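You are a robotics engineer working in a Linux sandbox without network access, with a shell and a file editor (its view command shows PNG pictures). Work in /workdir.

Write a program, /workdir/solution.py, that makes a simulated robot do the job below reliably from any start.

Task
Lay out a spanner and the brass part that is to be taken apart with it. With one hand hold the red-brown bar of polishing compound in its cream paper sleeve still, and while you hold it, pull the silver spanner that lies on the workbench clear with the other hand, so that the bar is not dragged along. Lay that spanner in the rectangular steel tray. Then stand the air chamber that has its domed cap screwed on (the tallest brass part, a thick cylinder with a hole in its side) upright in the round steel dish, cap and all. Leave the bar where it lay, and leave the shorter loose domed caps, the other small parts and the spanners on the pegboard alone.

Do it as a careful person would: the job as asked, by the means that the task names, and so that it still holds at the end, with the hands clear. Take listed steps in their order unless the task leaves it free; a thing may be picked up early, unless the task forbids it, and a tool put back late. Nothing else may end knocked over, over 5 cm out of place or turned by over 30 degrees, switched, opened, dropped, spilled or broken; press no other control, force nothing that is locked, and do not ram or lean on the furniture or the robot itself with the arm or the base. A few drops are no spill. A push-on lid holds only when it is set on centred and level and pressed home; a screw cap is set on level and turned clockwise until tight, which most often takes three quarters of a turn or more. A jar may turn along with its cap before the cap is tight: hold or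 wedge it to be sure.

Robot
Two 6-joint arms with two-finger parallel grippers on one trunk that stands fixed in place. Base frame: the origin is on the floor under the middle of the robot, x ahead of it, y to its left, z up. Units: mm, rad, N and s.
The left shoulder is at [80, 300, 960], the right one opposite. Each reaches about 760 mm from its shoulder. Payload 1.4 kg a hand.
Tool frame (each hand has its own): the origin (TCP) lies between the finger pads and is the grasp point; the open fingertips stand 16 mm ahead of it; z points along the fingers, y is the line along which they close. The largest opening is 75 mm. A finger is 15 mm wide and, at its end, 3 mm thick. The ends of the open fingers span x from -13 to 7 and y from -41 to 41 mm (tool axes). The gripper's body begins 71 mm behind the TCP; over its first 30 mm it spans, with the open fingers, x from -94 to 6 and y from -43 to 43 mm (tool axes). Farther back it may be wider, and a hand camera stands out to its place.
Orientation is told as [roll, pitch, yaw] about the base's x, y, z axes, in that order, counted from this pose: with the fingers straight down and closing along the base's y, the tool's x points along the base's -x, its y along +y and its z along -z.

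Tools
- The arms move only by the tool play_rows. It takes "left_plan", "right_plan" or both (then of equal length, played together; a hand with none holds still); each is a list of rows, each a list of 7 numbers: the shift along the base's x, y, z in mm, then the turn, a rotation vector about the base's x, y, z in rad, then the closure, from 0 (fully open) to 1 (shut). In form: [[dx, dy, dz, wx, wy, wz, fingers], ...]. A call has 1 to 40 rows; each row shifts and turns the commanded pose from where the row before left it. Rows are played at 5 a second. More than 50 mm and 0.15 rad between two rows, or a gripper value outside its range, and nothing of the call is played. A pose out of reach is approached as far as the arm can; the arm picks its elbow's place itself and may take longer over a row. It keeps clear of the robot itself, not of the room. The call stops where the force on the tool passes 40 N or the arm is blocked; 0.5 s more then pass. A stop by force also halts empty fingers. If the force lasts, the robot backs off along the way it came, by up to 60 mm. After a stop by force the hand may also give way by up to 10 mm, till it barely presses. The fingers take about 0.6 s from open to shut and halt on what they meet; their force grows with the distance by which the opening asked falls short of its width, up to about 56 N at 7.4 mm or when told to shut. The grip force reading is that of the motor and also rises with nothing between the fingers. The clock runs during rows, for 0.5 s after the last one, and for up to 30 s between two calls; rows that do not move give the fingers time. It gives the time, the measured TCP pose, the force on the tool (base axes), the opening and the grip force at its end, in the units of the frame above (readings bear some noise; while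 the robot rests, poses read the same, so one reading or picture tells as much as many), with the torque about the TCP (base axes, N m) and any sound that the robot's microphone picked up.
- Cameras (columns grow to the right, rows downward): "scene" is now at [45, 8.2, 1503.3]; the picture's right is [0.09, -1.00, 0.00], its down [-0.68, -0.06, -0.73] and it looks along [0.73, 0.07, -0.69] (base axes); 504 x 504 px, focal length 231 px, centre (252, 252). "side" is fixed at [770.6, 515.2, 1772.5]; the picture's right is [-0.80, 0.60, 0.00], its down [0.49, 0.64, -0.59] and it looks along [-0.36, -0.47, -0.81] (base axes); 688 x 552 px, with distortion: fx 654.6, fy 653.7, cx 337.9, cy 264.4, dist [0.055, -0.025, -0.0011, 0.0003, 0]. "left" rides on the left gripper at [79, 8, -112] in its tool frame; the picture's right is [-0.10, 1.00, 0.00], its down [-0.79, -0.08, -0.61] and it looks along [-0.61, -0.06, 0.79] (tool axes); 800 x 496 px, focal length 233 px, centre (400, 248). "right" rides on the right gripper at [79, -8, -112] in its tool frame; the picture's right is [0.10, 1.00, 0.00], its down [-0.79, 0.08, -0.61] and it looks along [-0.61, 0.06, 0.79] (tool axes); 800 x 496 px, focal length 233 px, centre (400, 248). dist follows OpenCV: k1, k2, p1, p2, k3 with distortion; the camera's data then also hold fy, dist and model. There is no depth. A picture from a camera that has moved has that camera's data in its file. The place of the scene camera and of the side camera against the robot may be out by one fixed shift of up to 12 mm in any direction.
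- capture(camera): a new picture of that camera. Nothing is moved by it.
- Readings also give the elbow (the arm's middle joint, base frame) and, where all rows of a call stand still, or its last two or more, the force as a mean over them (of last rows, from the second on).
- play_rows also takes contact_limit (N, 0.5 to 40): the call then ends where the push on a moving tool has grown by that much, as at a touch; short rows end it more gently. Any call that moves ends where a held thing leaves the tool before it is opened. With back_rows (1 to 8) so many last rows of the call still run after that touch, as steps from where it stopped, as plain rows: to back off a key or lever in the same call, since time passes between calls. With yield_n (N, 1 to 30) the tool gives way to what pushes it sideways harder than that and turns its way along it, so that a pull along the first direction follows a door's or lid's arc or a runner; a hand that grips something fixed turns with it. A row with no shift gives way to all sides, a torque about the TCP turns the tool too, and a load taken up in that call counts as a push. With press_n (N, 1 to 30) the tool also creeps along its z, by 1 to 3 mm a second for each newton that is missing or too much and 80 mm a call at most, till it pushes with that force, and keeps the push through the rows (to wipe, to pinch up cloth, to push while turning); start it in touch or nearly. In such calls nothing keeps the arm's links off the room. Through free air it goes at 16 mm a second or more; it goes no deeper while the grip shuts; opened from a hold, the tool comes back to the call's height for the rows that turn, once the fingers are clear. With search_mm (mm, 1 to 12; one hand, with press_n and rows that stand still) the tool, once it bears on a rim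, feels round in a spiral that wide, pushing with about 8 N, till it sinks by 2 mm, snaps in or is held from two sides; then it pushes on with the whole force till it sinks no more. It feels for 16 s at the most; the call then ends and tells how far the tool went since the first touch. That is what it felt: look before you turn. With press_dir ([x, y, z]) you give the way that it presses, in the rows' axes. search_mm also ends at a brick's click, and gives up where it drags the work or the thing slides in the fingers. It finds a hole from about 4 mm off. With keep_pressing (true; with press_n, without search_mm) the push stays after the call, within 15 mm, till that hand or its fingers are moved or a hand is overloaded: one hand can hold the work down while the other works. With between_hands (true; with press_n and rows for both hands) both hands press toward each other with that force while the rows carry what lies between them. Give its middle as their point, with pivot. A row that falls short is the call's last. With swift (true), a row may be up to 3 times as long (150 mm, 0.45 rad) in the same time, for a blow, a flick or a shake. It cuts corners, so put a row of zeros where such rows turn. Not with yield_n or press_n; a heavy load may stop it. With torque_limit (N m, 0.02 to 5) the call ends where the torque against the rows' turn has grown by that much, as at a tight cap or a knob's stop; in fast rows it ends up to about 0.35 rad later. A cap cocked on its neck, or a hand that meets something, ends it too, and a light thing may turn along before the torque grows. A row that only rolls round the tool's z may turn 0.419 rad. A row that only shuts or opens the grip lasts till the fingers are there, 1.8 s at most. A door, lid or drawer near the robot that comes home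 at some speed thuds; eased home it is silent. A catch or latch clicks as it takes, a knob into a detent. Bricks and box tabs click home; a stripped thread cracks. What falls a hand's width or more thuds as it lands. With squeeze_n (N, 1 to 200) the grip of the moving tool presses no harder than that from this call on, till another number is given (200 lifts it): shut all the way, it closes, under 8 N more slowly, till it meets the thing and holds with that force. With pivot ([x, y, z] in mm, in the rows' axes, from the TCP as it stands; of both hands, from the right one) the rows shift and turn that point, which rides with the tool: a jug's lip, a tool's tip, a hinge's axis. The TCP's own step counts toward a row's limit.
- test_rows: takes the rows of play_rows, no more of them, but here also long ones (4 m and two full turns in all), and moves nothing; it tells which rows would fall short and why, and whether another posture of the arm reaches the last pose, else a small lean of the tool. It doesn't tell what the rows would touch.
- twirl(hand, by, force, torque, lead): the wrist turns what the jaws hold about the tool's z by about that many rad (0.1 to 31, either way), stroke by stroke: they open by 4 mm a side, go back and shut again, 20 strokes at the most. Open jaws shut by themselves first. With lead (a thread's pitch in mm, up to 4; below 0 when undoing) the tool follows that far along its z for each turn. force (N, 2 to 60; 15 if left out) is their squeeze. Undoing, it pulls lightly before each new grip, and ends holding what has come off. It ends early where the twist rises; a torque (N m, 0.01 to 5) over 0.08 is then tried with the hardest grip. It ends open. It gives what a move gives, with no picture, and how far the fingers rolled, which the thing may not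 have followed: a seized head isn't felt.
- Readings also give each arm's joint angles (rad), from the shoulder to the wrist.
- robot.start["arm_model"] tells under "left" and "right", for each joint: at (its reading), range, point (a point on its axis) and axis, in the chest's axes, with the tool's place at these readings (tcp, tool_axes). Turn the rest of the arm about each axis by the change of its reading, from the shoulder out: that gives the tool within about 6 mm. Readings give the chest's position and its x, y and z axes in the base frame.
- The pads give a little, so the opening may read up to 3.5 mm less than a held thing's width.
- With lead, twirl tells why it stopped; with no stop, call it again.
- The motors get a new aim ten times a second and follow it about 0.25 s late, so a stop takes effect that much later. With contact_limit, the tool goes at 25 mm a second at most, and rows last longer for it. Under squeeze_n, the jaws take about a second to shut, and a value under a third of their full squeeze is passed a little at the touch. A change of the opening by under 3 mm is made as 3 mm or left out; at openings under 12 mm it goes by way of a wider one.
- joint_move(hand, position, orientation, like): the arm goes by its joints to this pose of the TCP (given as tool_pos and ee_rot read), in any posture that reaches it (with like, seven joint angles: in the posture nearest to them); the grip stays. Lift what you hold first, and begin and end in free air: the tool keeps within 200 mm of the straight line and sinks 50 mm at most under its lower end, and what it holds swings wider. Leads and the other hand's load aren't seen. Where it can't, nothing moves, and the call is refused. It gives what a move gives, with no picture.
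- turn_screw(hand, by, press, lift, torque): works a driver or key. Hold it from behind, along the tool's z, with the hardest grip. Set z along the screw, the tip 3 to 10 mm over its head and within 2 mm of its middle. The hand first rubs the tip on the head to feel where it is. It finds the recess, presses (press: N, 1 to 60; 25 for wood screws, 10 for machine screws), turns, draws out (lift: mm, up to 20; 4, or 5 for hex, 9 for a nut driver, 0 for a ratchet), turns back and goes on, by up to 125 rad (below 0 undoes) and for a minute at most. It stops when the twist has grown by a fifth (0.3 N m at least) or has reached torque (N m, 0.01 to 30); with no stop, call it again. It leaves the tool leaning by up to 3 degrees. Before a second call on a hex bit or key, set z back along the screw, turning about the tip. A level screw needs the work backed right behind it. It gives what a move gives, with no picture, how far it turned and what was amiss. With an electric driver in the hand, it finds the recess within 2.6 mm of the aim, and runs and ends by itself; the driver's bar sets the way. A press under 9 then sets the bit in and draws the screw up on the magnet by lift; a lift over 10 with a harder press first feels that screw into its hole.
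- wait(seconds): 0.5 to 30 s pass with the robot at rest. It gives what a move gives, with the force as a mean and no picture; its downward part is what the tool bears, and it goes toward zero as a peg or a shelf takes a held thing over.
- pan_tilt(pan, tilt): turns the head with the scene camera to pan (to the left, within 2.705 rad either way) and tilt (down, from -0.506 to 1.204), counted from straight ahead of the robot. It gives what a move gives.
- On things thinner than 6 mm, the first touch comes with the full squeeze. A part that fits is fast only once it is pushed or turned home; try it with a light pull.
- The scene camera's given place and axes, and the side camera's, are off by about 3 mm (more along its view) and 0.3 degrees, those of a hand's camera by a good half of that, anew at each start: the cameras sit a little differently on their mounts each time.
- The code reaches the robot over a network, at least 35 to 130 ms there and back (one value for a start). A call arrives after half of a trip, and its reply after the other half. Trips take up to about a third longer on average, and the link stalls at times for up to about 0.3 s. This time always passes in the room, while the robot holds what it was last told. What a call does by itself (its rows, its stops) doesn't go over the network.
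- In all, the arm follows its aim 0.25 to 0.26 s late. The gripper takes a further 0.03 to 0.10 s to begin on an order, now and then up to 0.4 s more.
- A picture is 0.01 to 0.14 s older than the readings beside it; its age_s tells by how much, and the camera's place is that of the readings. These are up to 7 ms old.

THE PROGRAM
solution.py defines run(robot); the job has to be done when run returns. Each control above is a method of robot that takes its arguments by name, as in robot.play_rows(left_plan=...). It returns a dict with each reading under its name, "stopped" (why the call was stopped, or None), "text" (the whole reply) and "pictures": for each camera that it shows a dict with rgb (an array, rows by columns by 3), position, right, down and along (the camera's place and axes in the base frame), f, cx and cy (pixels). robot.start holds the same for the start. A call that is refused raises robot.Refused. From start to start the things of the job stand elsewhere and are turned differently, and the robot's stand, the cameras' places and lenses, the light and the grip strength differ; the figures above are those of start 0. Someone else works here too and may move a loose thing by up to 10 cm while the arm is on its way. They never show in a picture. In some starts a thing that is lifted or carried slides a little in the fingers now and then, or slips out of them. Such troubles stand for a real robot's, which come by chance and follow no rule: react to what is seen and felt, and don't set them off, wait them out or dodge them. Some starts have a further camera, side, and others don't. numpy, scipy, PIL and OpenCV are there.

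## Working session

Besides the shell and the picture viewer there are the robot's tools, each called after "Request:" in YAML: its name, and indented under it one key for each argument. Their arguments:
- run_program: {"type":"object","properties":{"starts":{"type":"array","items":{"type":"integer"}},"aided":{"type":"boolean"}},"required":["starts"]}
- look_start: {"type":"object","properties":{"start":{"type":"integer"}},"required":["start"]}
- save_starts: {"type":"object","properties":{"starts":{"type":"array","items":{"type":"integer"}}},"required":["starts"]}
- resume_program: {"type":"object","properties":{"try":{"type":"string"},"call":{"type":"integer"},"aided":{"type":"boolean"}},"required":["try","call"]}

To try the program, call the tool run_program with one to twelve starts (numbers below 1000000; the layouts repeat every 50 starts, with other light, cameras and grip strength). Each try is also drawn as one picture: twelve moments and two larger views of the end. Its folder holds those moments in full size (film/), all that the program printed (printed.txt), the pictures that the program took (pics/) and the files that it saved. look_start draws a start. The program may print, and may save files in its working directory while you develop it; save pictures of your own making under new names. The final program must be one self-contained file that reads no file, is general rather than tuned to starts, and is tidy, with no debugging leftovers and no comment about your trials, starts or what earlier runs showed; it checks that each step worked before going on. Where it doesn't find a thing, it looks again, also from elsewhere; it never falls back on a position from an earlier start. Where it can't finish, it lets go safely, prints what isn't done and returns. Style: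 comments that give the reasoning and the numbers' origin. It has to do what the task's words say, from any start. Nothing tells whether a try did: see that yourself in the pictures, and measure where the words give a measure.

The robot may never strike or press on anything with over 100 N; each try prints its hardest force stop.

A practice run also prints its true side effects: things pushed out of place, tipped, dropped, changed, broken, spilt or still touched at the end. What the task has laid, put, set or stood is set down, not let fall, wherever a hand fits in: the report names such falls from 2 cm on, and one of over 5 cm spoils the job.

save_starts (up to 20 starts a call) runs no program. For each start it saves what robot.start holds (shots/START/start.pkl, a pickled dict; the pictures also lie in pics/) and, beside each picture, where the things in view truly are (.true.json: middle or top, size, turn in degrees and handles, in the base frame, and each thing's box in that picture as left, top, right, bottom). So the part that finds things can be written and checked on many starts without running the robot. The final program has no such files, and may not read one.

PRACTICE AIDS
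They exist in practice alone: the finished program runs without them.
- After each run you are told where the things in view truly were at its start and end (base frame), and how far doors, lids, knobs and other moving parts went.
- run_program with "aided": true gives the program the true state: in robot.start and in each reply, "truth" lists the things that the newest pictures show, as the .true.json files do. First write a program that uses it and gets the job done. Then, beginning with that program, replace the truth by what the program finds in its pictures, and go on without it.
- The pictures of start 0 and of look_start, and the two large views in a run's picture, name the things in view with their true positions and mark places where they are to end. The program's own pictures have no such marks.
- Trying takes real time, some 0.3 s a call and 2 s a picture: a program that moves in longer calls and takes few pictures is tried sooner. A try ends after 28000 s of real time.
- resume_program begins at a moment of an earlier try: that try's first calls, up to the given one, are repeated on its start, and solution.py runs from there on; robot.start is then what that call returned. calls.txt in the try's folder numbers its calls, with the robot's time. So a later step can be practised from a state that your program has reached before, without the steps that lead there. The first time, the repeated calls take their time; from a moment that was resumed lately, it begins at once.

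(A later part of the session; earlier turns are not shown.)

Request:
run_program:
  starts: [0,10,12,13,17,23]
  aided: true

```text
start 0: the program crashed; ended at 0 s after 0 calls; force stops 0; side effects: none; picture: runs/011_start0/film.png
truly, at the start (base frame, mm): bar of polishing compound middle [562.0, 51.0, 893.0], turned -15.0 degrees; 13 mm spanner middle [625.0, -85.0, 884.0], turned 137.0 degrees; parts tray top [620.0, -289.0, 884.0], turned -106.0 degrees; air chamber middle [600.0, 190.0, 901.0], turned -90.0 degrees; dish top [499.0, 359.0, 894.0], turned -149.0 degrees; steel parts dish middle [499.0, 359.0, 901.0], turned -149.0 degrees; steel parts tray middle [620.0, -289.0, 891.0], turned -106.0 degrees; domed cap middle [600.0, 190.0, 942.0], turned -90.0 degrees; threaded pipe nipple middle [688.0, 248.0, 886.0], turned -77.0 degrees; threaded pipe nipple middle [693.0, 236.0, 886.0], turned -77.0 degrees; threaded pipe nipple middle [699.0, 224.0, 886.0], turned -77.0 degrees; threaded pipe nipple middle [702.0, 210.0, 886.0], turned -81.0 degrees; threaded pipe nipple middle [703.0, 197.0, 886.0], turned -81.0 degrees; tin of wax middle [680.0, -470.0, 891.0], turned -90.0 degrees; lid of the wax tin middle [680.0, -470.0, 900.0], turned -90.0 degrees; threaded pipe nipple middle [709.0, 185.0, 886.0], turned -79.0 degrees
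truly, at the end (base frame, mm): bar of polishing compound middle [562.0, 51.0, 893.0], turned -15.0 degrees; 13 mm spanner middle [625.0, -85.0, 884.0], turned 137.0 degrees; parts tray top [620.0, -289.0, 884.0], turned -106.0 degrees; air chamber middle [600.0, 190.0, 901.0], turned -90.0 degrees; dish top [499.0, 359.0, 894.0], turned -149.0 degrees; steel parts dish middle [499.0, 359.0, 901.0], turned -149.0 degrees; steel parts tray middle [620.0, -289.0, 891.0], turned -106.0 degrees; domed cap middle [600.0, 190.0, 942.0], turned -90.0 degrees; threaded pipe nipple middle [688.0, 248.0, 886.0], turned -77.0 degrees; threaded pipe nipple middle [693.0, 236.0, 886.0], turned -77.0 degrees; threaded pipe nipple middle [699.0, 224.0, 886.0], turned -77.0 degrees; threaded pipe nipple middle [702.0, 210.0, 886.0], turned -81.0 degrees; threaded pipe nipple middle [703.0, 197.0, 886.0], turned -81.0 degrees; tin of wax middle [680.0, -470.0, 891.0], turned -90.0 degrees; lid of the wax tin middle [680.0, -470.0, 900.0], turned -90.0 degrees; threaded pipe nipple middle [709.0, 185.0, 886.0], turned -79.0 degrees
Traceback (most recent call last):
  File "solution.py", line 1556, in run
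    try: _run(_JOB[0])
         ~~~~^^^^^^^^^
  File "solution.py", line 1453, in run
    job.survey()
    ~~~~~~~~~~^^
  File "solution.py", line 1490, in g
    if not after: dbg('%4.0fs' % (_tm.time()-_T0), name, d)
                  ~~~^^^^^^^^^^^^^^^^^^^^^^^^^^^^^^^^^^^^^^
  File "solution.py", line 1471, in dbg
    def dbg(*a): print(*a, file=_LOG)
                 ~~~~~^^^^^^^^^^^^^^^
TypeError: print() got an unexpected keyword argument 'file'

During handling of the above exception, another exception occurred:

Traceback (most recent call last):
  File "solution.py", line 1558, in run
    dbg(_tb.format_exc()[-700:]); _print(_tb.format_exc()[-200:])
    ~~~^^^^^^^^^^^^^^^^^^^^^^^^^
  File "solution.py", line 1471, in dbg
    def dbg(*a): print(*a, file=_LOG)
                 ~~~~~^^^^^^^^^^^^^^^
TypeError: print() got an unexpected keyword argument 'file'

start 10: the program crashed; ended at 0 s after 0 calls; force stops 0; side effects: none; picture: runs/011_start10/film.png
truly, at the start (base frame, mm): bar of polishing compound middle [407.0, 21.0, 893.0], turned 44.0 degrees; 13 mm spanner middle [599.0, -7.0, 884.0], turned -94.0 degrees; parts tray top [540.0, -236.0, 884.0], turned 36.0 degrees; air chamber middle [550.0, 190.0, 901.0], turned -90.0 degrees; dish top [436.0, 231.0, 894.0], turned -177.0 degrees; steel parts dish middle [436.0, 231.0, 901.0], turned -177.0 degrees; steel parts tray middle [540.0, -236.0, 891.0], turned 36.0 degrees; domed cap middle [550.0, 190.0, 942.0], turned -90.0 degrees; threaded pipe nipple middle [638.0, 248.0, 886.0], turned -77.0 degrees; threaded pipe nipple middle [643.0, 236.0, 886.0], turned -77.0 degrees; threaded pipe nipple middle [649.0, 224.0, 886.0], turned -77.0 degrees; threaded pipe nipple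 middle [652.0, 210.0, 886.0], turned -81.0 degrees; threaded pipe nipple middle [653.0, 197.0, 886.0], turned -81.0 degrees; threaded pipe nipple middle [659.0, 185.0, 886.0], turned -79.0 degrees; threaded pipe nipple middle [660.0, 172.0, 886.0], turned -80.0 degrees; tin of wax middle [630.0, -470.0, 891.0], turned -90.0 degrees
truly, at the end (base frame, mm): bar of polishing compound middle [407.0, 21.0, 893.0], turned 44.0 degrees; 13 mm spanner middle [599.0, -7.0, 884.0], turned -94.0 degrees; parts tray top [540.0, -236.0, 884.0], turned 36.0 degrees; air chamber middle [550.0, 190.0, 901.0], turned -90.0 degrees; dish top [436.0, 231.0, 894.0], turned -177.0 degrees; steel parts dish middle [436.0, 231.0, 901.0], turned -177.0 degrees; steel parts tray middle [540.0, -236.0, 891.0], turned 36.0 degrees; domed cap middle [550.0, 190.0, 942.0], turned -90.0 degrees; threaded pipe nipple middle [638.0, 248.0, 886.0], turned -77.0 degrees; threaded pipe nipple middle [643.0, 236.0, 886.0], turned -77.0 degrees; threaded pipe nipple middle [649.0, 224.0, 886.0], turned -77.0 degrees; threaded pipe nipple middle [652.0, 210.0, 886.0], turned -81.0 degrees; threaded pipe nipple middle [653.0, 197.0, 886.0], turned -81.0 degrees; threaded pipe nipple middle [659.0, 185.0, 886.0], turned -79.0 degrees; threaded pipe nipple middle [660.0, 172.0, 886.0], turned -80.0 degrees; tin of wax middle [630.0, -470.0, 891.0], turned -90.0 degrees
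Traceback (most recent call last):
  File "solution.py", line 1556, in run
    try: _run(_JOB[0])
         ~~~~^^^^^^^^^
  File "solution.py", line 1453, in run
    job.survey()
    ~~~~~~~~~~^^
  File "solution.py", line 1490, in g
    if not after: dbg('%4.0fs' % (_tm.time()-_T0), name, d)
                  ~~~^^^^^^^^^^^^^^^^^^^^^^^^^^^^^^^^^^^^^^
  File "solution.py", line 1471, in dbg
    def dbg(*a): print(*a, file=_LOG)
                 ~~~~~^^^^^^^^^^^^^^^
TypeError: print() got an unexpected keyword argument 'file'

During handling of the above exception, another exception occurred:

Traceback (most recent call last):
  File "solution.py", line 1558, in run
    dbg(_tb.format_exc()[-700:]); _print(_tb.format_exc()[-200:])
    ~~~^^^^^^^^^^^^^^^^^^^^^^^^^
  File "solution.py", line 1471, in dbg
    def dbg(*a): print(*a, file=_LOG)
                 ~~~~~^^^^^^^^^^^^^^^
TypeError: print() got an unexpected keyword argument 'file'

start 12: the program crashed; ended at 0 s after 0 calls; force stops 0; side effects: none; picture: runs/011_start12/film.png
truly, at the start (base frame, mm): bar of polishing compound middle [598.0, -90.0, 893.0], turned 72.0 degrees; 13 mm spanner middle [467.0, -22.0, 884.0], turned -96.0 degrees; parts tray top [611.0, -304.0, 884.0], turned 180.0 degrees; air chamber middle [600.0, 140.0, 901.0], turned -90.0 degrees; dish top [522.0, 295.0, 894.0], turned 31.0 degrees; steel parts dish middle [522.0, 295.0, 901.0], turned 31.0 degrees; steel parts tray middle [611.0, -304.0, 891.0], turned 180.0 degrees; domed cap middle [600.0, 140.0, 942.0], turned -90.0 degrees; threaded pipe nipple middle [688.0, 198.0, 886.0], turned -77.0 degrees; threaded pipe nipple middle [693.0, 186.0, 886.0], turned -77.0 degrees; threaded pipe nipple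 middle [699.0, 174.0, 886.0], turned -77.0 degrees; threaded pipe nipple middle [702.0, 160.0, 886.0], turned -81.0 degrees; vent button middle [720.0, -385.0, 912.0], slid to -0.0 (shut 0.0, open 4.0); threaded pipe nipple middle [703.0, 147.0, 886.0], turned -81.0 degrees; threaded pipe nipple middle [729.0, 214.0, 886.0], turned -73.0 degrees; threaded pipe nipple middle [709.0, 135.0, 886.0], turned -79.0 degrees
truly, at the end (base frame, mm): bar of polishing compound middle [598.0, -90.0, 893.0], turned 72.0 degrees; 13 mm spanner middle [467.0, -22.0, 884.0], turned -96.0 degrees; parts tray top [611.0, -304.0, 884.0], turned 180.0 degrees; air chamber middle [600.0, 140.0, 901.0], turned -90.0 degrees; dish top [522.0, 295.0, 894.0], turned 31.0 degrees; steel parts dish middle [522.0, 295.0, 901.0], turned 31.0 degrees; steel parts tray middle [611.0, -304.0, 891.0], turned 180.0 degrees; domed cap middle [600.0, 140.0, 942.0], turned -90.0 degrees; threaded pipe nipple middle [688.0, 198.0, 886.0], turned -77.0 degrees; threaded pipe nipple middle [693.0, 186.0, 886.0], turned -77.0 degrees; threaded pipe nipple middle [699.0, 174.0, 886.0], turned -77.0 degrees; threaded pipe nipple middle [702.0, 160.0, 886.0], turned -81.0 degrees; vent button middle [720.0, -385.0, 912.0], slid to -0.0 (shut 0.0, open 4.0); threaded pipe nipple middle [703.0, 147.0, 886.0], turned -81.0 degrees; threaded pipe nipple middle [729.0, 214.0, 886.0], turned -73.0 degrees; threaded pipe nipple middle [709.0, 135.0, 886.0], turned -79.0 degrees
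truly, parts that move: vent button slides from 0 (shut) to 4 (open) mm: -0 at the start, -0 to -0 on the way, -0 at the end
Traceback (most recent call last):
  File "solution.py", line 1556, in run
    try: _run(_JOB[0])
         ~~~~^^^^^^^^^
  File "solution.py", line 1453, in run
    job.survey()
    ~~~~~~~~~~^^
  File "solution.py", line 1490, in g
    if not after: dbg('%4.0fs' % (_tm.time()-_T0), name, d)
                  ~~~^^^^^^^^^^^^^^^^^^^^^^^^^^^^^^^^^^^^^^
  File "solution.py", line 1471, in dbg
    def dbg(*a): print(*a, file=_LOG)
                 ~~~~~^^^^^^^^^^^^^^^
TypeError: print() got an unexpected keyword argument 'file'

During handling of the above exception, another exception occurred:

Traceback (most recent call last):
  File "solution.py", line 1558, in run
    dbg(_tb.format_exc()[-700:]); _print(_tb.format_exc()[-200:])
    ~~~^^^^^^^^^^^^^^^^^^^^^^^^^
  File "solution.py", line 1471, in dbg
    def dbg(*a): print(*a, file=_LOG)
                 ~~~~~^^^^^^^^^^^^^^^
TypeError: print() got an unexpected keyword argument 'file'

start 13: the program crashed; ended at 0 s after 0 calls; force stops 0; side effects: none; picture: runs/011_start13/film.png
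truly, at the start (base frame, mm): bar of polishing compound middle [537.0, 67.0, 893.0], turned 4.0 degrees; 13 mm spanner middle [611.0, -91.0, 884.0], turned 28.0 degrees; parts tray top [607.0, -264.0, 884.0], turned 123.0 degrees; air chamber middle [650.0, 190.0, 901.0], turned -90.0 degrees; dish top [524.0, 279.0, 894.0], turned 95.0 degrees; steel parts tray middle [607.0, -264.0, 891.0], turned 123.0 degrees; steel parts dish middle [524.0, 279.0, 901.0], turned 95.0 degrees; domed cap middle [650.0, 190.0, 942.0], turned -90.0 degrees; tin of wax middle [730.0, -470.0, 891.0], turned -90.0 degrees; lid of the wax tin middle [730.0, -470.0, 900.0], turned -90.0 degrees; vent button middle [770.0, -335.0, 912.0], slid to -0.0 (shut 0.0, open 4.0); sealing pad middle [790.0, -280.0, 983.0], slid to -0.0 (shut 0.0, open 13.0); hand pump middle [780.0, -380.0, 1003.0], slid to -0.0 (shut 0.0, open 40.0); clamp ram middle [790.0, -280.0, 1050.0], slid to 0.0 (shut 0.0, open 32.0); threaded pipe nipple middle [738.0, 248.0, 886.0], turned -77.0 degrees; threaded pipe nipple middle [743.0, 236.0, 886.0], turned -77.0 degrees
truly, at the end (base frame, mm): bar of polishing compound middle [537.0, 67.0, 893.0], turned 4.0 degrees; 13 mm spanner middle [611.0, -91.0, 884.0], turned 28.0 degrees; parts tray top [607.0, -264.0, 884.0], turned 123.0 degrees; air chamber middle [650.0, 190.0, 901.0], turned -90.0 degrees; dish top [524.0, 279.0, 894.0], turned 95.0 degrees; steel parts tray middle [607.0, -264.0, 891.0], turned 123.0 degrees; steel parts dish middle [524.0, 279.0, 901.0], turned 95.0 degrees; domed cap middle [650.0, 190.0, 942.0], turned -90.0 degrees; tin of wax middle [730.0, -470.0, 891.0], turned -90.0 degrees; lid of the wax tin middle [730.0,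 -470.0, 900.0], turned -90.0 degrees; vent button middle [770.0, -335.0, 912.0], slid to -0.0 (shut 0.0, open 4.0); sealing pad middle [790.0, -280.0, 983.0], slid to -0.0 (shut 0.0, open 13.0); hand pump middle [780.0, -380.0, 1003.0], slid to -0.0 (shut 0.0, open 40.0); clamp ram middle [790.0, -280.0, 1050.0], slid to 0.0 (shut 0.0, open 32.0); threaded pipe nipple middle [738.0, 248.0, 886.0], turned -77.0 degrees; threaded pipe nipple middle [743.0, 236.0, 886.0], turned -77.0 degrees
truly, parts that move: vent button slides from 0 (shut) to 4 (open) mm: -0 at the start, -0 to -0 on the way, -0 at the end; sealing pad slides from 0 (shut) to 13 (open) mm: -0 at the start, -0 to -0 on the way, -0 at the end; hand pump slides from 0 (shut) to 40 (open) mm: -0 at the start, -0 to -0 on the way, -0 at the end; clamp ram slides from 0 (shut) to 32 (open) mm: 0 at the start, 0 to 0 on the way, 0 at the end
Traceback (most recent call last):
  File "solution.py", line 1556, in run
    try: _run(_JOB[0])
         ~~~~^^^^^^^^^
  File "solution.py", line 1453, in run
    job.survey()
    ~~~~~~~~~~^^
  File "solution.py", line 1490, in g
    if not after: dbg('%4.0fs' % (_tm.time()-_T0), name, d)
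                  ~~~^^^^^^^^^^^^^^^^^^^^^^^^^^^^^^^^^^^^^^
  File "solution.py", line 1471, in dbg
    def dbg(*a): print(*a, file=_LOG)
                 ~~~~~^^^^^^^^^^^^^^^
TypeError: print() got an unexpected keyword argument 'file'

During handling of the above exception, another exception occurred:

Traceback (most recent call last):
  File "solution.py", line 1558, in run
    dbg(_tb.format_exc()[-700:]); _print(_tb.format_exc()[-200:])
    ~~~^^^^^^^^^^^^^^^^^^^^^^^^^
  File "solution.py", line 1471, in dbg
    def dbg(*a): print(*a, file=_LOG)
                 ~~~~~^^^^^^^^^^^^^^^
TypeError: print() got an unexpected keyword argument 'file'

start 17: the program crashed; ended at 0 s after 0 calls; force stops 0; side effects: none; picture: runs/011_start17/film.png
truly, at the start (base frame, mm): bar of polishing compound middle [597.0, -46.0, 893.0], turned -140.0 degrees; 13 mm spanner middle [401.0, -12.0, 884.0], turned 120.0 degrees; parts tray top [596.0, -205.0, 884.0], turned -155.0 degrees; air chamber middle [550.0, 140.0, 901.0], turned -90.0 degrees; dish top [417.0, 291.0, 894.0], turned -1.0 degrees; steel parts dish middle [417.0, 291.0, 901.0], turned -1.0 degrees; steel parts tray middle [596.0, -205.0, 891.0], turned -155.0 degrees; vent button middle [670.0, -385.0, 912.0], slid to -0.0 (shut 0.0, open 4.0); tin of wax middle [630.0, -520.0, 891.0], turned -90.0 degrees; lid of the wax tin middle [630.0, -520.0, 900.0], turned -90.0 degrees; parts scale tare button middle [404.0, 795.0, 899.0], slid to -0.0 (shut 0.0, open 2.0); sealing pad middle [690.0, -330.0, 983.0], slid to -0.0 (shut 0.0, open 13.0); hand pump middle [680.0, -430.0, 1003.0], slid to -0.0 (shut 0.0, open 40.0); clamp ram middle [690.0, -330.0, 1050.0], slid to 0.0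 (shut 0.0, open 32.0)
truly, at the end (base frame, mm): bar of polishing compound middle [597.0, -46.0, 893.0], turned -140.0 degrees; 13 mm spanner middle [401.0, -12.0, 884.0], turned 120.0 degrees; parts tray top [596.0, -205.0, 884.0], turned -155.0 degrees; air chamber middle [550.0, 140.0, 901.0], turned -90.0 degrees; dish top [417.0, 291.0, 894.0], turned -1.0 degrees; steel parts dish middle [417.0, 291.0, 901.0], turned -1.0 degrees; steel parts tray middle [596.0, -205.0, 891.0], turned -155.0 degrees; vent button middle [670.0, -385.0, 912.0], slid to -0.0 (shut 0.0, open 4.0); tin of wax middle [630.0, -520.0, 891.0], turned -90.0 degrees; lid of the wax tin middle [630.0, -520.0, 900.0], turned -90.0 degrees; parts scale tare button middle [404.0, 795.0, 899.0], slid to -0.0 (shut 0.0, open 2.0); sealing pad middle [690.0, -330.0, 983.0], slid to -0.0 (shut 0.0, open 13.0); hand pump middle [680.0, -430.0, 1003.0], slid to -0.0 (shut 0.0, open 40.0); clamp ram middle [690.0, -330.0, 1050.0], slid to 0.0 (shut 0.0, open 32.0)
truly, parts that move: vent button slides from 0 (shut) to 4 (open) mm: -0 at the start, -0 to -0 on the way, -0 at the end; parts scale tare button slides from 0 (shut) to 2 (open) mm: -0 at the start, -0 to -0 on the way, -0 at the end; sealing pad slides from 0 (shut) to 13 (open) mm: -0 at the start, -0 to -0 on the way, -0 at the end; hand pump slides from 0 (shut) to 40 (open) mm: -0 at the start, -0 to -0 on the way, -0 at the end; clamp ram slides from 0 (shut) to 32 (open) mm: 0 at the start, 0 to 0 on the way, 0 at the end
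Traceback (most recent call last):
  File "solution.py", line 1556, in run
    try: _run(_JOB[0])
         ~~~~^^^^^^^^^
  File "solution.py", line 1453, in run
    job.survey()
    ~~~~~~~~~~^^
  File "solution.py", line 1490, in g
    if not after: dbg('%4.0fs' % (_tm.time()-_T0), name, d)
                  ~~~^^^^^^^^^^^^^^^^^^^^^^^^^^^^^^^^^^^^^^
  File "solution.py", line 1471, in dbg
    def dbg(*a): print(*a, file=_LOG)
                 ~~~~~^^^^^^^^^^^^^^^
TypeError: print() got an unexpected keyword argument 'file'

During handling of the above exception, another exception occurred:

Traceback (most recent call last):
  File "solution.py", line 1558, in run
    dbg(_tb.format_exc()[-700:]); _print(_tb.format_exc()[-200:])
    ~~~^^^^^^^^^^^^^^^^^^^^^^^^^
  File "solution.py", line 1471, in dbg
    def dbg(*a): print(*a, file=_LOG)
                 ~~~~~^^^^^^^^^^^^^^^
TypeError: print() got an unexpected keyword argument 'file'

start 23: the program crashed; ended at 0 s after 0 calls; force stops 0; side effects: none; picture: runs/011_start23/film.png
truly, at the start (base frame, mm): bar of polishing compound middle [464.0, 34.0, 893.0], turned 62.0 degrees; 13 mm spanner middle [562.0, -127.0, 884.0], turned 121.0 degrees; parts tray top [543.0, -319.0, 884.0], turned -22.0 degrees; air chamber middle [600.0, 140.0, 901.0], turned -90.0 degrees; dish top [501.0, 303.0, 894.0], turned -8.0 degrees; steel parts dish middle [501.0, 303.0, 901.0], turned -8.0 degrees; steel parts tray middle [543.0, -319.0, 891.0], turned -22.0 degrees; domed cap middle [600.0, 140.0, 942.0], turned -90.0 degrees; threaded pipe nipple middle [688.0, 198.0, 886.0], turned -77.0 degrees; threaded pipe nipple middle [693.0, 186.0, 886.0], turned -77.0 degrees; threaded pipe nipple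 middle [699.0, 174.0, 886.0], turned -77.0 degrees; threaded pipe nipple middle [702.0, 160.0, 886.0], turned -81.0 degrees; vent button middle [720.0, -385.0, 912.0], slid to -0.0 (shut 0.0, open 4.0); threaded pipe nipple middle [703.0, 147.0, 886.0], turned -81.0 degrees; threaded pipe nipple middle [729.0, 214.0, 886.0], turned -73.0 degrees; tin of wax middle [680.0, -520.0, 891.0], turned -90.0 degrees
truly, at the end (base frame, mm): bar of polishing compound middle [464.0, 34.0, 893.0], turned 62.0 degrees; 13 mm spanner middle [562.0, -127.0, 884.0], turned 121.0 degrees; parts tray top [543.0, -319.0, 884.0], turned -22.0 degrees; air chamber middle [600.0, 140.0, 901.0], turned -90.0 degrees; dish top [501.0, 303.0, 894.0], turned -8.0 degrees; steel parts dish middle [501.0, 303.0, 901.0], turned -8.0 degrees; steel parts tray middle [543.0, -319.0, 891.0], turned -22.0 degrees; domed cap middle [600.0, 140.0, 942.0], turned -90.0 degrees; threaded pipe nipple middle [688.0, 198.0, 886.0], turned -77.0 degrees; threaded pipe nipple middle [693.0, 186.0, 886.0], turned -77.0 degrees; threaded pipe nipple middle [699.0, 174.0, 886.0], turned -77.0 degrees; threaded pipe nipple middle [702.0, 160.0, 886.0], turned -81.0 degrees; vent button middle [720.0, -385.0, 912.0], slid to -0.0 (shut 0.0, open 4.0); threaded pipe nipple middle [703.0, 147.0, 886.0], turned -81.0 degrees; threaded pipe nipple middle [729.0, 214.0, 886.0], turned -73.0 degrees; tin of wax middle [680.0, -520.0, 891.0], turned -90.0 degrees
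truly, parts that move: vent button slides from 0 (shut) to 4 (open) mm: -0 at the start, -0 to -0 on the way, -0 at the end
Traceback (most recent call last):
  File "solution.py", line 1556, in run
    try: _run(_JOB[0])
         ~~~~^^^^^^^^^
  File "solution.py", line 1453, in run
    job.survey()
    ~~~~~~~~~~^^
  File "solution.py", line 1490, in g
    if not after: dbg('%4.0fs' % (_tm.time()-_T0), name, d)
                  ~~~^^^^^^^^^^^^^^^^^^^^^^^^^^^^^^^^^^^^^^
  File "solution.py", line 1471, in dbg
    def dbg(*a): print(*a, file=_LOG)
                 ~~~~~^^^^^^^^^^^^^^^
TypeError: print() got an unexpected keyword argument 'file'

During handling of the above exception, another exception occurred:

Traceback (most recent call last):
  File "solution.py", line 1558, in run
    dbg(_tb.format_exc()[-700:]); _print(_tb.format_exc()[-200:])
    ~~~^^^^^^^^^^^^^^^^^^^^^^^^^
  File "solution.py", line 1471, in dbg
    def dbg(*a): print(*a, file=_LOG)
                 ~~~~~^^^^^^^^^^^^^^^
TypeError: print() got an unexpected keyword argument 'file'
```

```bash
cd /workdir; cat dev/tail.py; cat dev/build.sh; wc -l src/*.py
```

```text
# ======================= dev only =======================
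import pickle as _pk, time as _tm, traceback as _tb, sys as _sys
np.set_printoptions(precision=1, suppress=True, linewidth=200)
_LOG = open('log.txt', 'w', buffering=1); _CALLS = []; _N = [0]; _T0 = _tm.time()
def dbg(*a): print(*a, file=_LOG)
_NAMES = {'bar':'bar of polishing compound','spanner':'13 mm spanner','tray':'steel parts tray','dish':'steel parts dish','chamber':'air chamber'}
class _Rec:
    def __init__(s, r): s.r = r; s.start = r.start; s.Refused = r.Refused; _CALLS.append(('start', {}, r.start)); s.truth = {}
    def __getattr__(s, n):
        f = getattr(s.r, n)
        def g(**k):
            r = f(**k); _CALLS.append((n, k, r))
            for t in r.get('truth') or []: s.truth[t['name']] = t
            if n == 'play_rows':
                h = 'left' if 'left_plan' in k else 'right'; rows = np.array(k[h+'_plan'])
                ex = {a: b for a, b in r.items() if 'hand' in a}
                dbg('   #%d %s n%d d%s %s-> %s F%s op%.1f g%.0f %s %s' % (len(_CALLS)-1, h[0], len(rows), rows[:, :3].sum(0), {a: b for a, b in k.items() if 'plan' not in a} or '', np.array(r[h+'_tool_pos']), np.array(r[h+'_force']), r[h+'_opening'], r[h+'_grasp_force'], r['stopped'] or '', ex or ''))
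            return r
        return g
def _wrap(cls, name, after=None):
    f = getattr(cls, name)
    def g(self, *a, **k):
        d = ' '.join(getattr(x, 'hand', None) or (str(place(x)) if isinstance(x, np.ndarray) and x.shape == (4, 4) else str(x)[:20]) for x in a)
        if not after: dbg('%4.0fs' % (_tm.time()-_T0), name, d)
        r = f(self, *a, **k)
        if after: after(self, a, r)
        return r
    setattr(cls, name, g)
_VIEWS = []; _M = [0]
def _true(name):
    t = _JOB[0].truth.get(_NAMES.get(name))
    return 'true %s y%.0f t%.0f' % (np.array(t['centre']), t['yaw'], t['tilt']) if t else ''
def _show(name, T):
    a = T[:3, 0] if SHAPES[name].period else T[:3, 2]
    return '%s %s y%.0f t%.0f' % (name, place(T), np.degrees(np.arctan2(a[1], a[0])), np.degrees(np.arccos(np.clip(T[2, 2], -1, 1))))
def _after_reg(b, a, r): _M[0] = r[1]
_wrap(BenchMap, 'register', _after_reg)
def _after_view(job, a, v):
    arm = a[0]; v.n = len(_CALLS)-1; v.held = (arm.load, arm.tcp @ arm.seat) if arm.load else None; v.tcp = arm.tcp; _VIEWS.append(v); v.found = []
    s = ''
    if arm.load:
        d = step_to(arm.first_seat, arm.seat)
        s = ' load %s sc %.2f slip %s %.0f %s' % (_show(*v.held), _SS[0], d[:3], np.degrees(d[4]), _true(arm.load))
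    dbg('  view #%d %s m%.2f %s %s' % (v.n, arm.hand[0], _M[0], arm.shift, np.degrees(arm.spin)) + s)
_wrap(Job, 'hand_view', _after_view)
_SS = [0]; _ms = Job.measure_seat
def _ms2(arm, view):
    _ms(arm, view); _SS[0] = likeness(SHAPES[arm.load], [view], (arm.tcp @ arm.seat)[None], .3)[0]
Job.measure_seat = staticmethod(_ms2)
_look = Job.look
def _look2(job, arm, name):
    try: _look(job, arm, name)
    finally:
        v = _VIEWS[-1]; T = job.things[name]; v.found.append((SHAPES[name], T)); S = SHAPES[name]
        dbg('  look %s edge %.2f col %.2f free %.2f' % (_show(name, T), likeness(S, [v], T[None], .25)[0], colour_fit(S, [v], T[None])[0], sample(v.free, v.project(apply(T, S.points))).mean()), _true(name))
Job.look = _look2
_spot = Job.spot
def _spot2(job, name, views, thorough):
    r = _spot(job, name, views, thorough); S = SHAPES[name]
    if name in job.things:
        T = job.things[name]; e = likeness(S, views, T[None], .25)[0]
        dbg('  %s %s edge %.2f score %.2f' % ('found' if r else 'MISSING', _show(name, T), e, e*colour_fit(S, views, T[None])[0]), _true(name))
        for v in views:
            if hasattr(v, 'found') and r: v.found.append((S, T))
    else: dbg('  MISSING', name)
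    return r
Job.spot = _spot2
_wrap(Arm, 'descend', lambda j, a, r: dbg('  descended to %+.1f (until %d), off line %.1f' % (r, a[2], apart(j.tcp, moved(a[0], r*a[1]))[0])))
_take = Job.take
def _take2(job, arm, name, i):
    G = GRIPS[name].poses[i]; e = Rotation.from_matrix(axes(G)@DOWN).as_euler('ZXY', degrees=True)
    dbg('  grip u%.0f z%.0f yaw%.0f tilt%.0f pitch%.0f' % ((G@[-3, 0, 12, 1])[0], G[2, 3], e[0], e[1], -e[2]))
    _take(job, arm, name, i); dbg('  gripped %.1f' % arm.opening)
Job.take = _take2
for _n in DEV_WRAP: _wrap(Job, _n)
_print = print
def print(*a): _print(*a); dbg('!!', *a)
_JOB = [None]; _run = run
def _draw(v):
    im = np.clip(np.exp(v.log)-8, 0, 255).astype(np.uint8)
    im[cv2.morphologyEx(np.uint8(v.free), cv2.MORPH_GRADIENT, disc(1)) > 0] = (0, 0, 255)
    for shape, T in v.found + ([(SHAPES[v.held[0]], v.held[1])] if v.held else []):
        P, _, f = shape.contour(T[None], place(v.camera), 1)
        for u in v.project(P[0][f[0]])+.5:
            if 0 <= u[0] < im.shape[1] and 0 <= u[1] < im.shape[0]: im[int(u[1]), int(u[0])] = (255, 0, 255)
    cv2.putText(im, '#%d' % v.n, (5, 25), 0, .8, (255, 255, 0), 2)
    cv2.imwrite('v%03d.png' % v.n, np.ascontiguousarray(im[..., ::-1]))
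def run(robot):
    _JOB[0] = _Rec(robot)
    try: _run(_JOB[0])
    except Exception:
        dbg(_tb.format_exc()[-700:]); _print(_tb.format_exc()[-200:])
    for v in _VIEWS: _draw(v)
    _pk.dump(_CALLS, open('calls.pkl', 'wb'))
    _pk.dump([dict(n=v.n, camera=v.camera, free=np.uint8(v.free), tcp=v.tcp, held=v.held, found=[T for _, T in v.found]) for v in _VIEWS], open('views.pkl', 'wb'))
    dbg('done %.0fs' % (_tm.time()-_T0))
#!/bin/bash
# build.sh [final]
cd /workdir
cat src/*.py > solution.py
if [ "$1" != final ]; then
  echo "DEV_WRAP = [n for n in 'survey travel take hold_bar release_bar put pull_clear recover find leave'.split() if hasattr(Job, n)]" >> solution.py
  cat dev/tail.py >> solution.py
  [ -n "$1" ] && cat "$1" >> solution.py
fi
python -m py_compile solution.py && echo built $(wc -l < solution.py) lines
   98 src/a_head.py
  220 src/b_view.py
  276 src/c_shapes.py
  204 src/d_arm.py
  287 src/e_plan.py
  378 src/f_job.py
 1463 total
```

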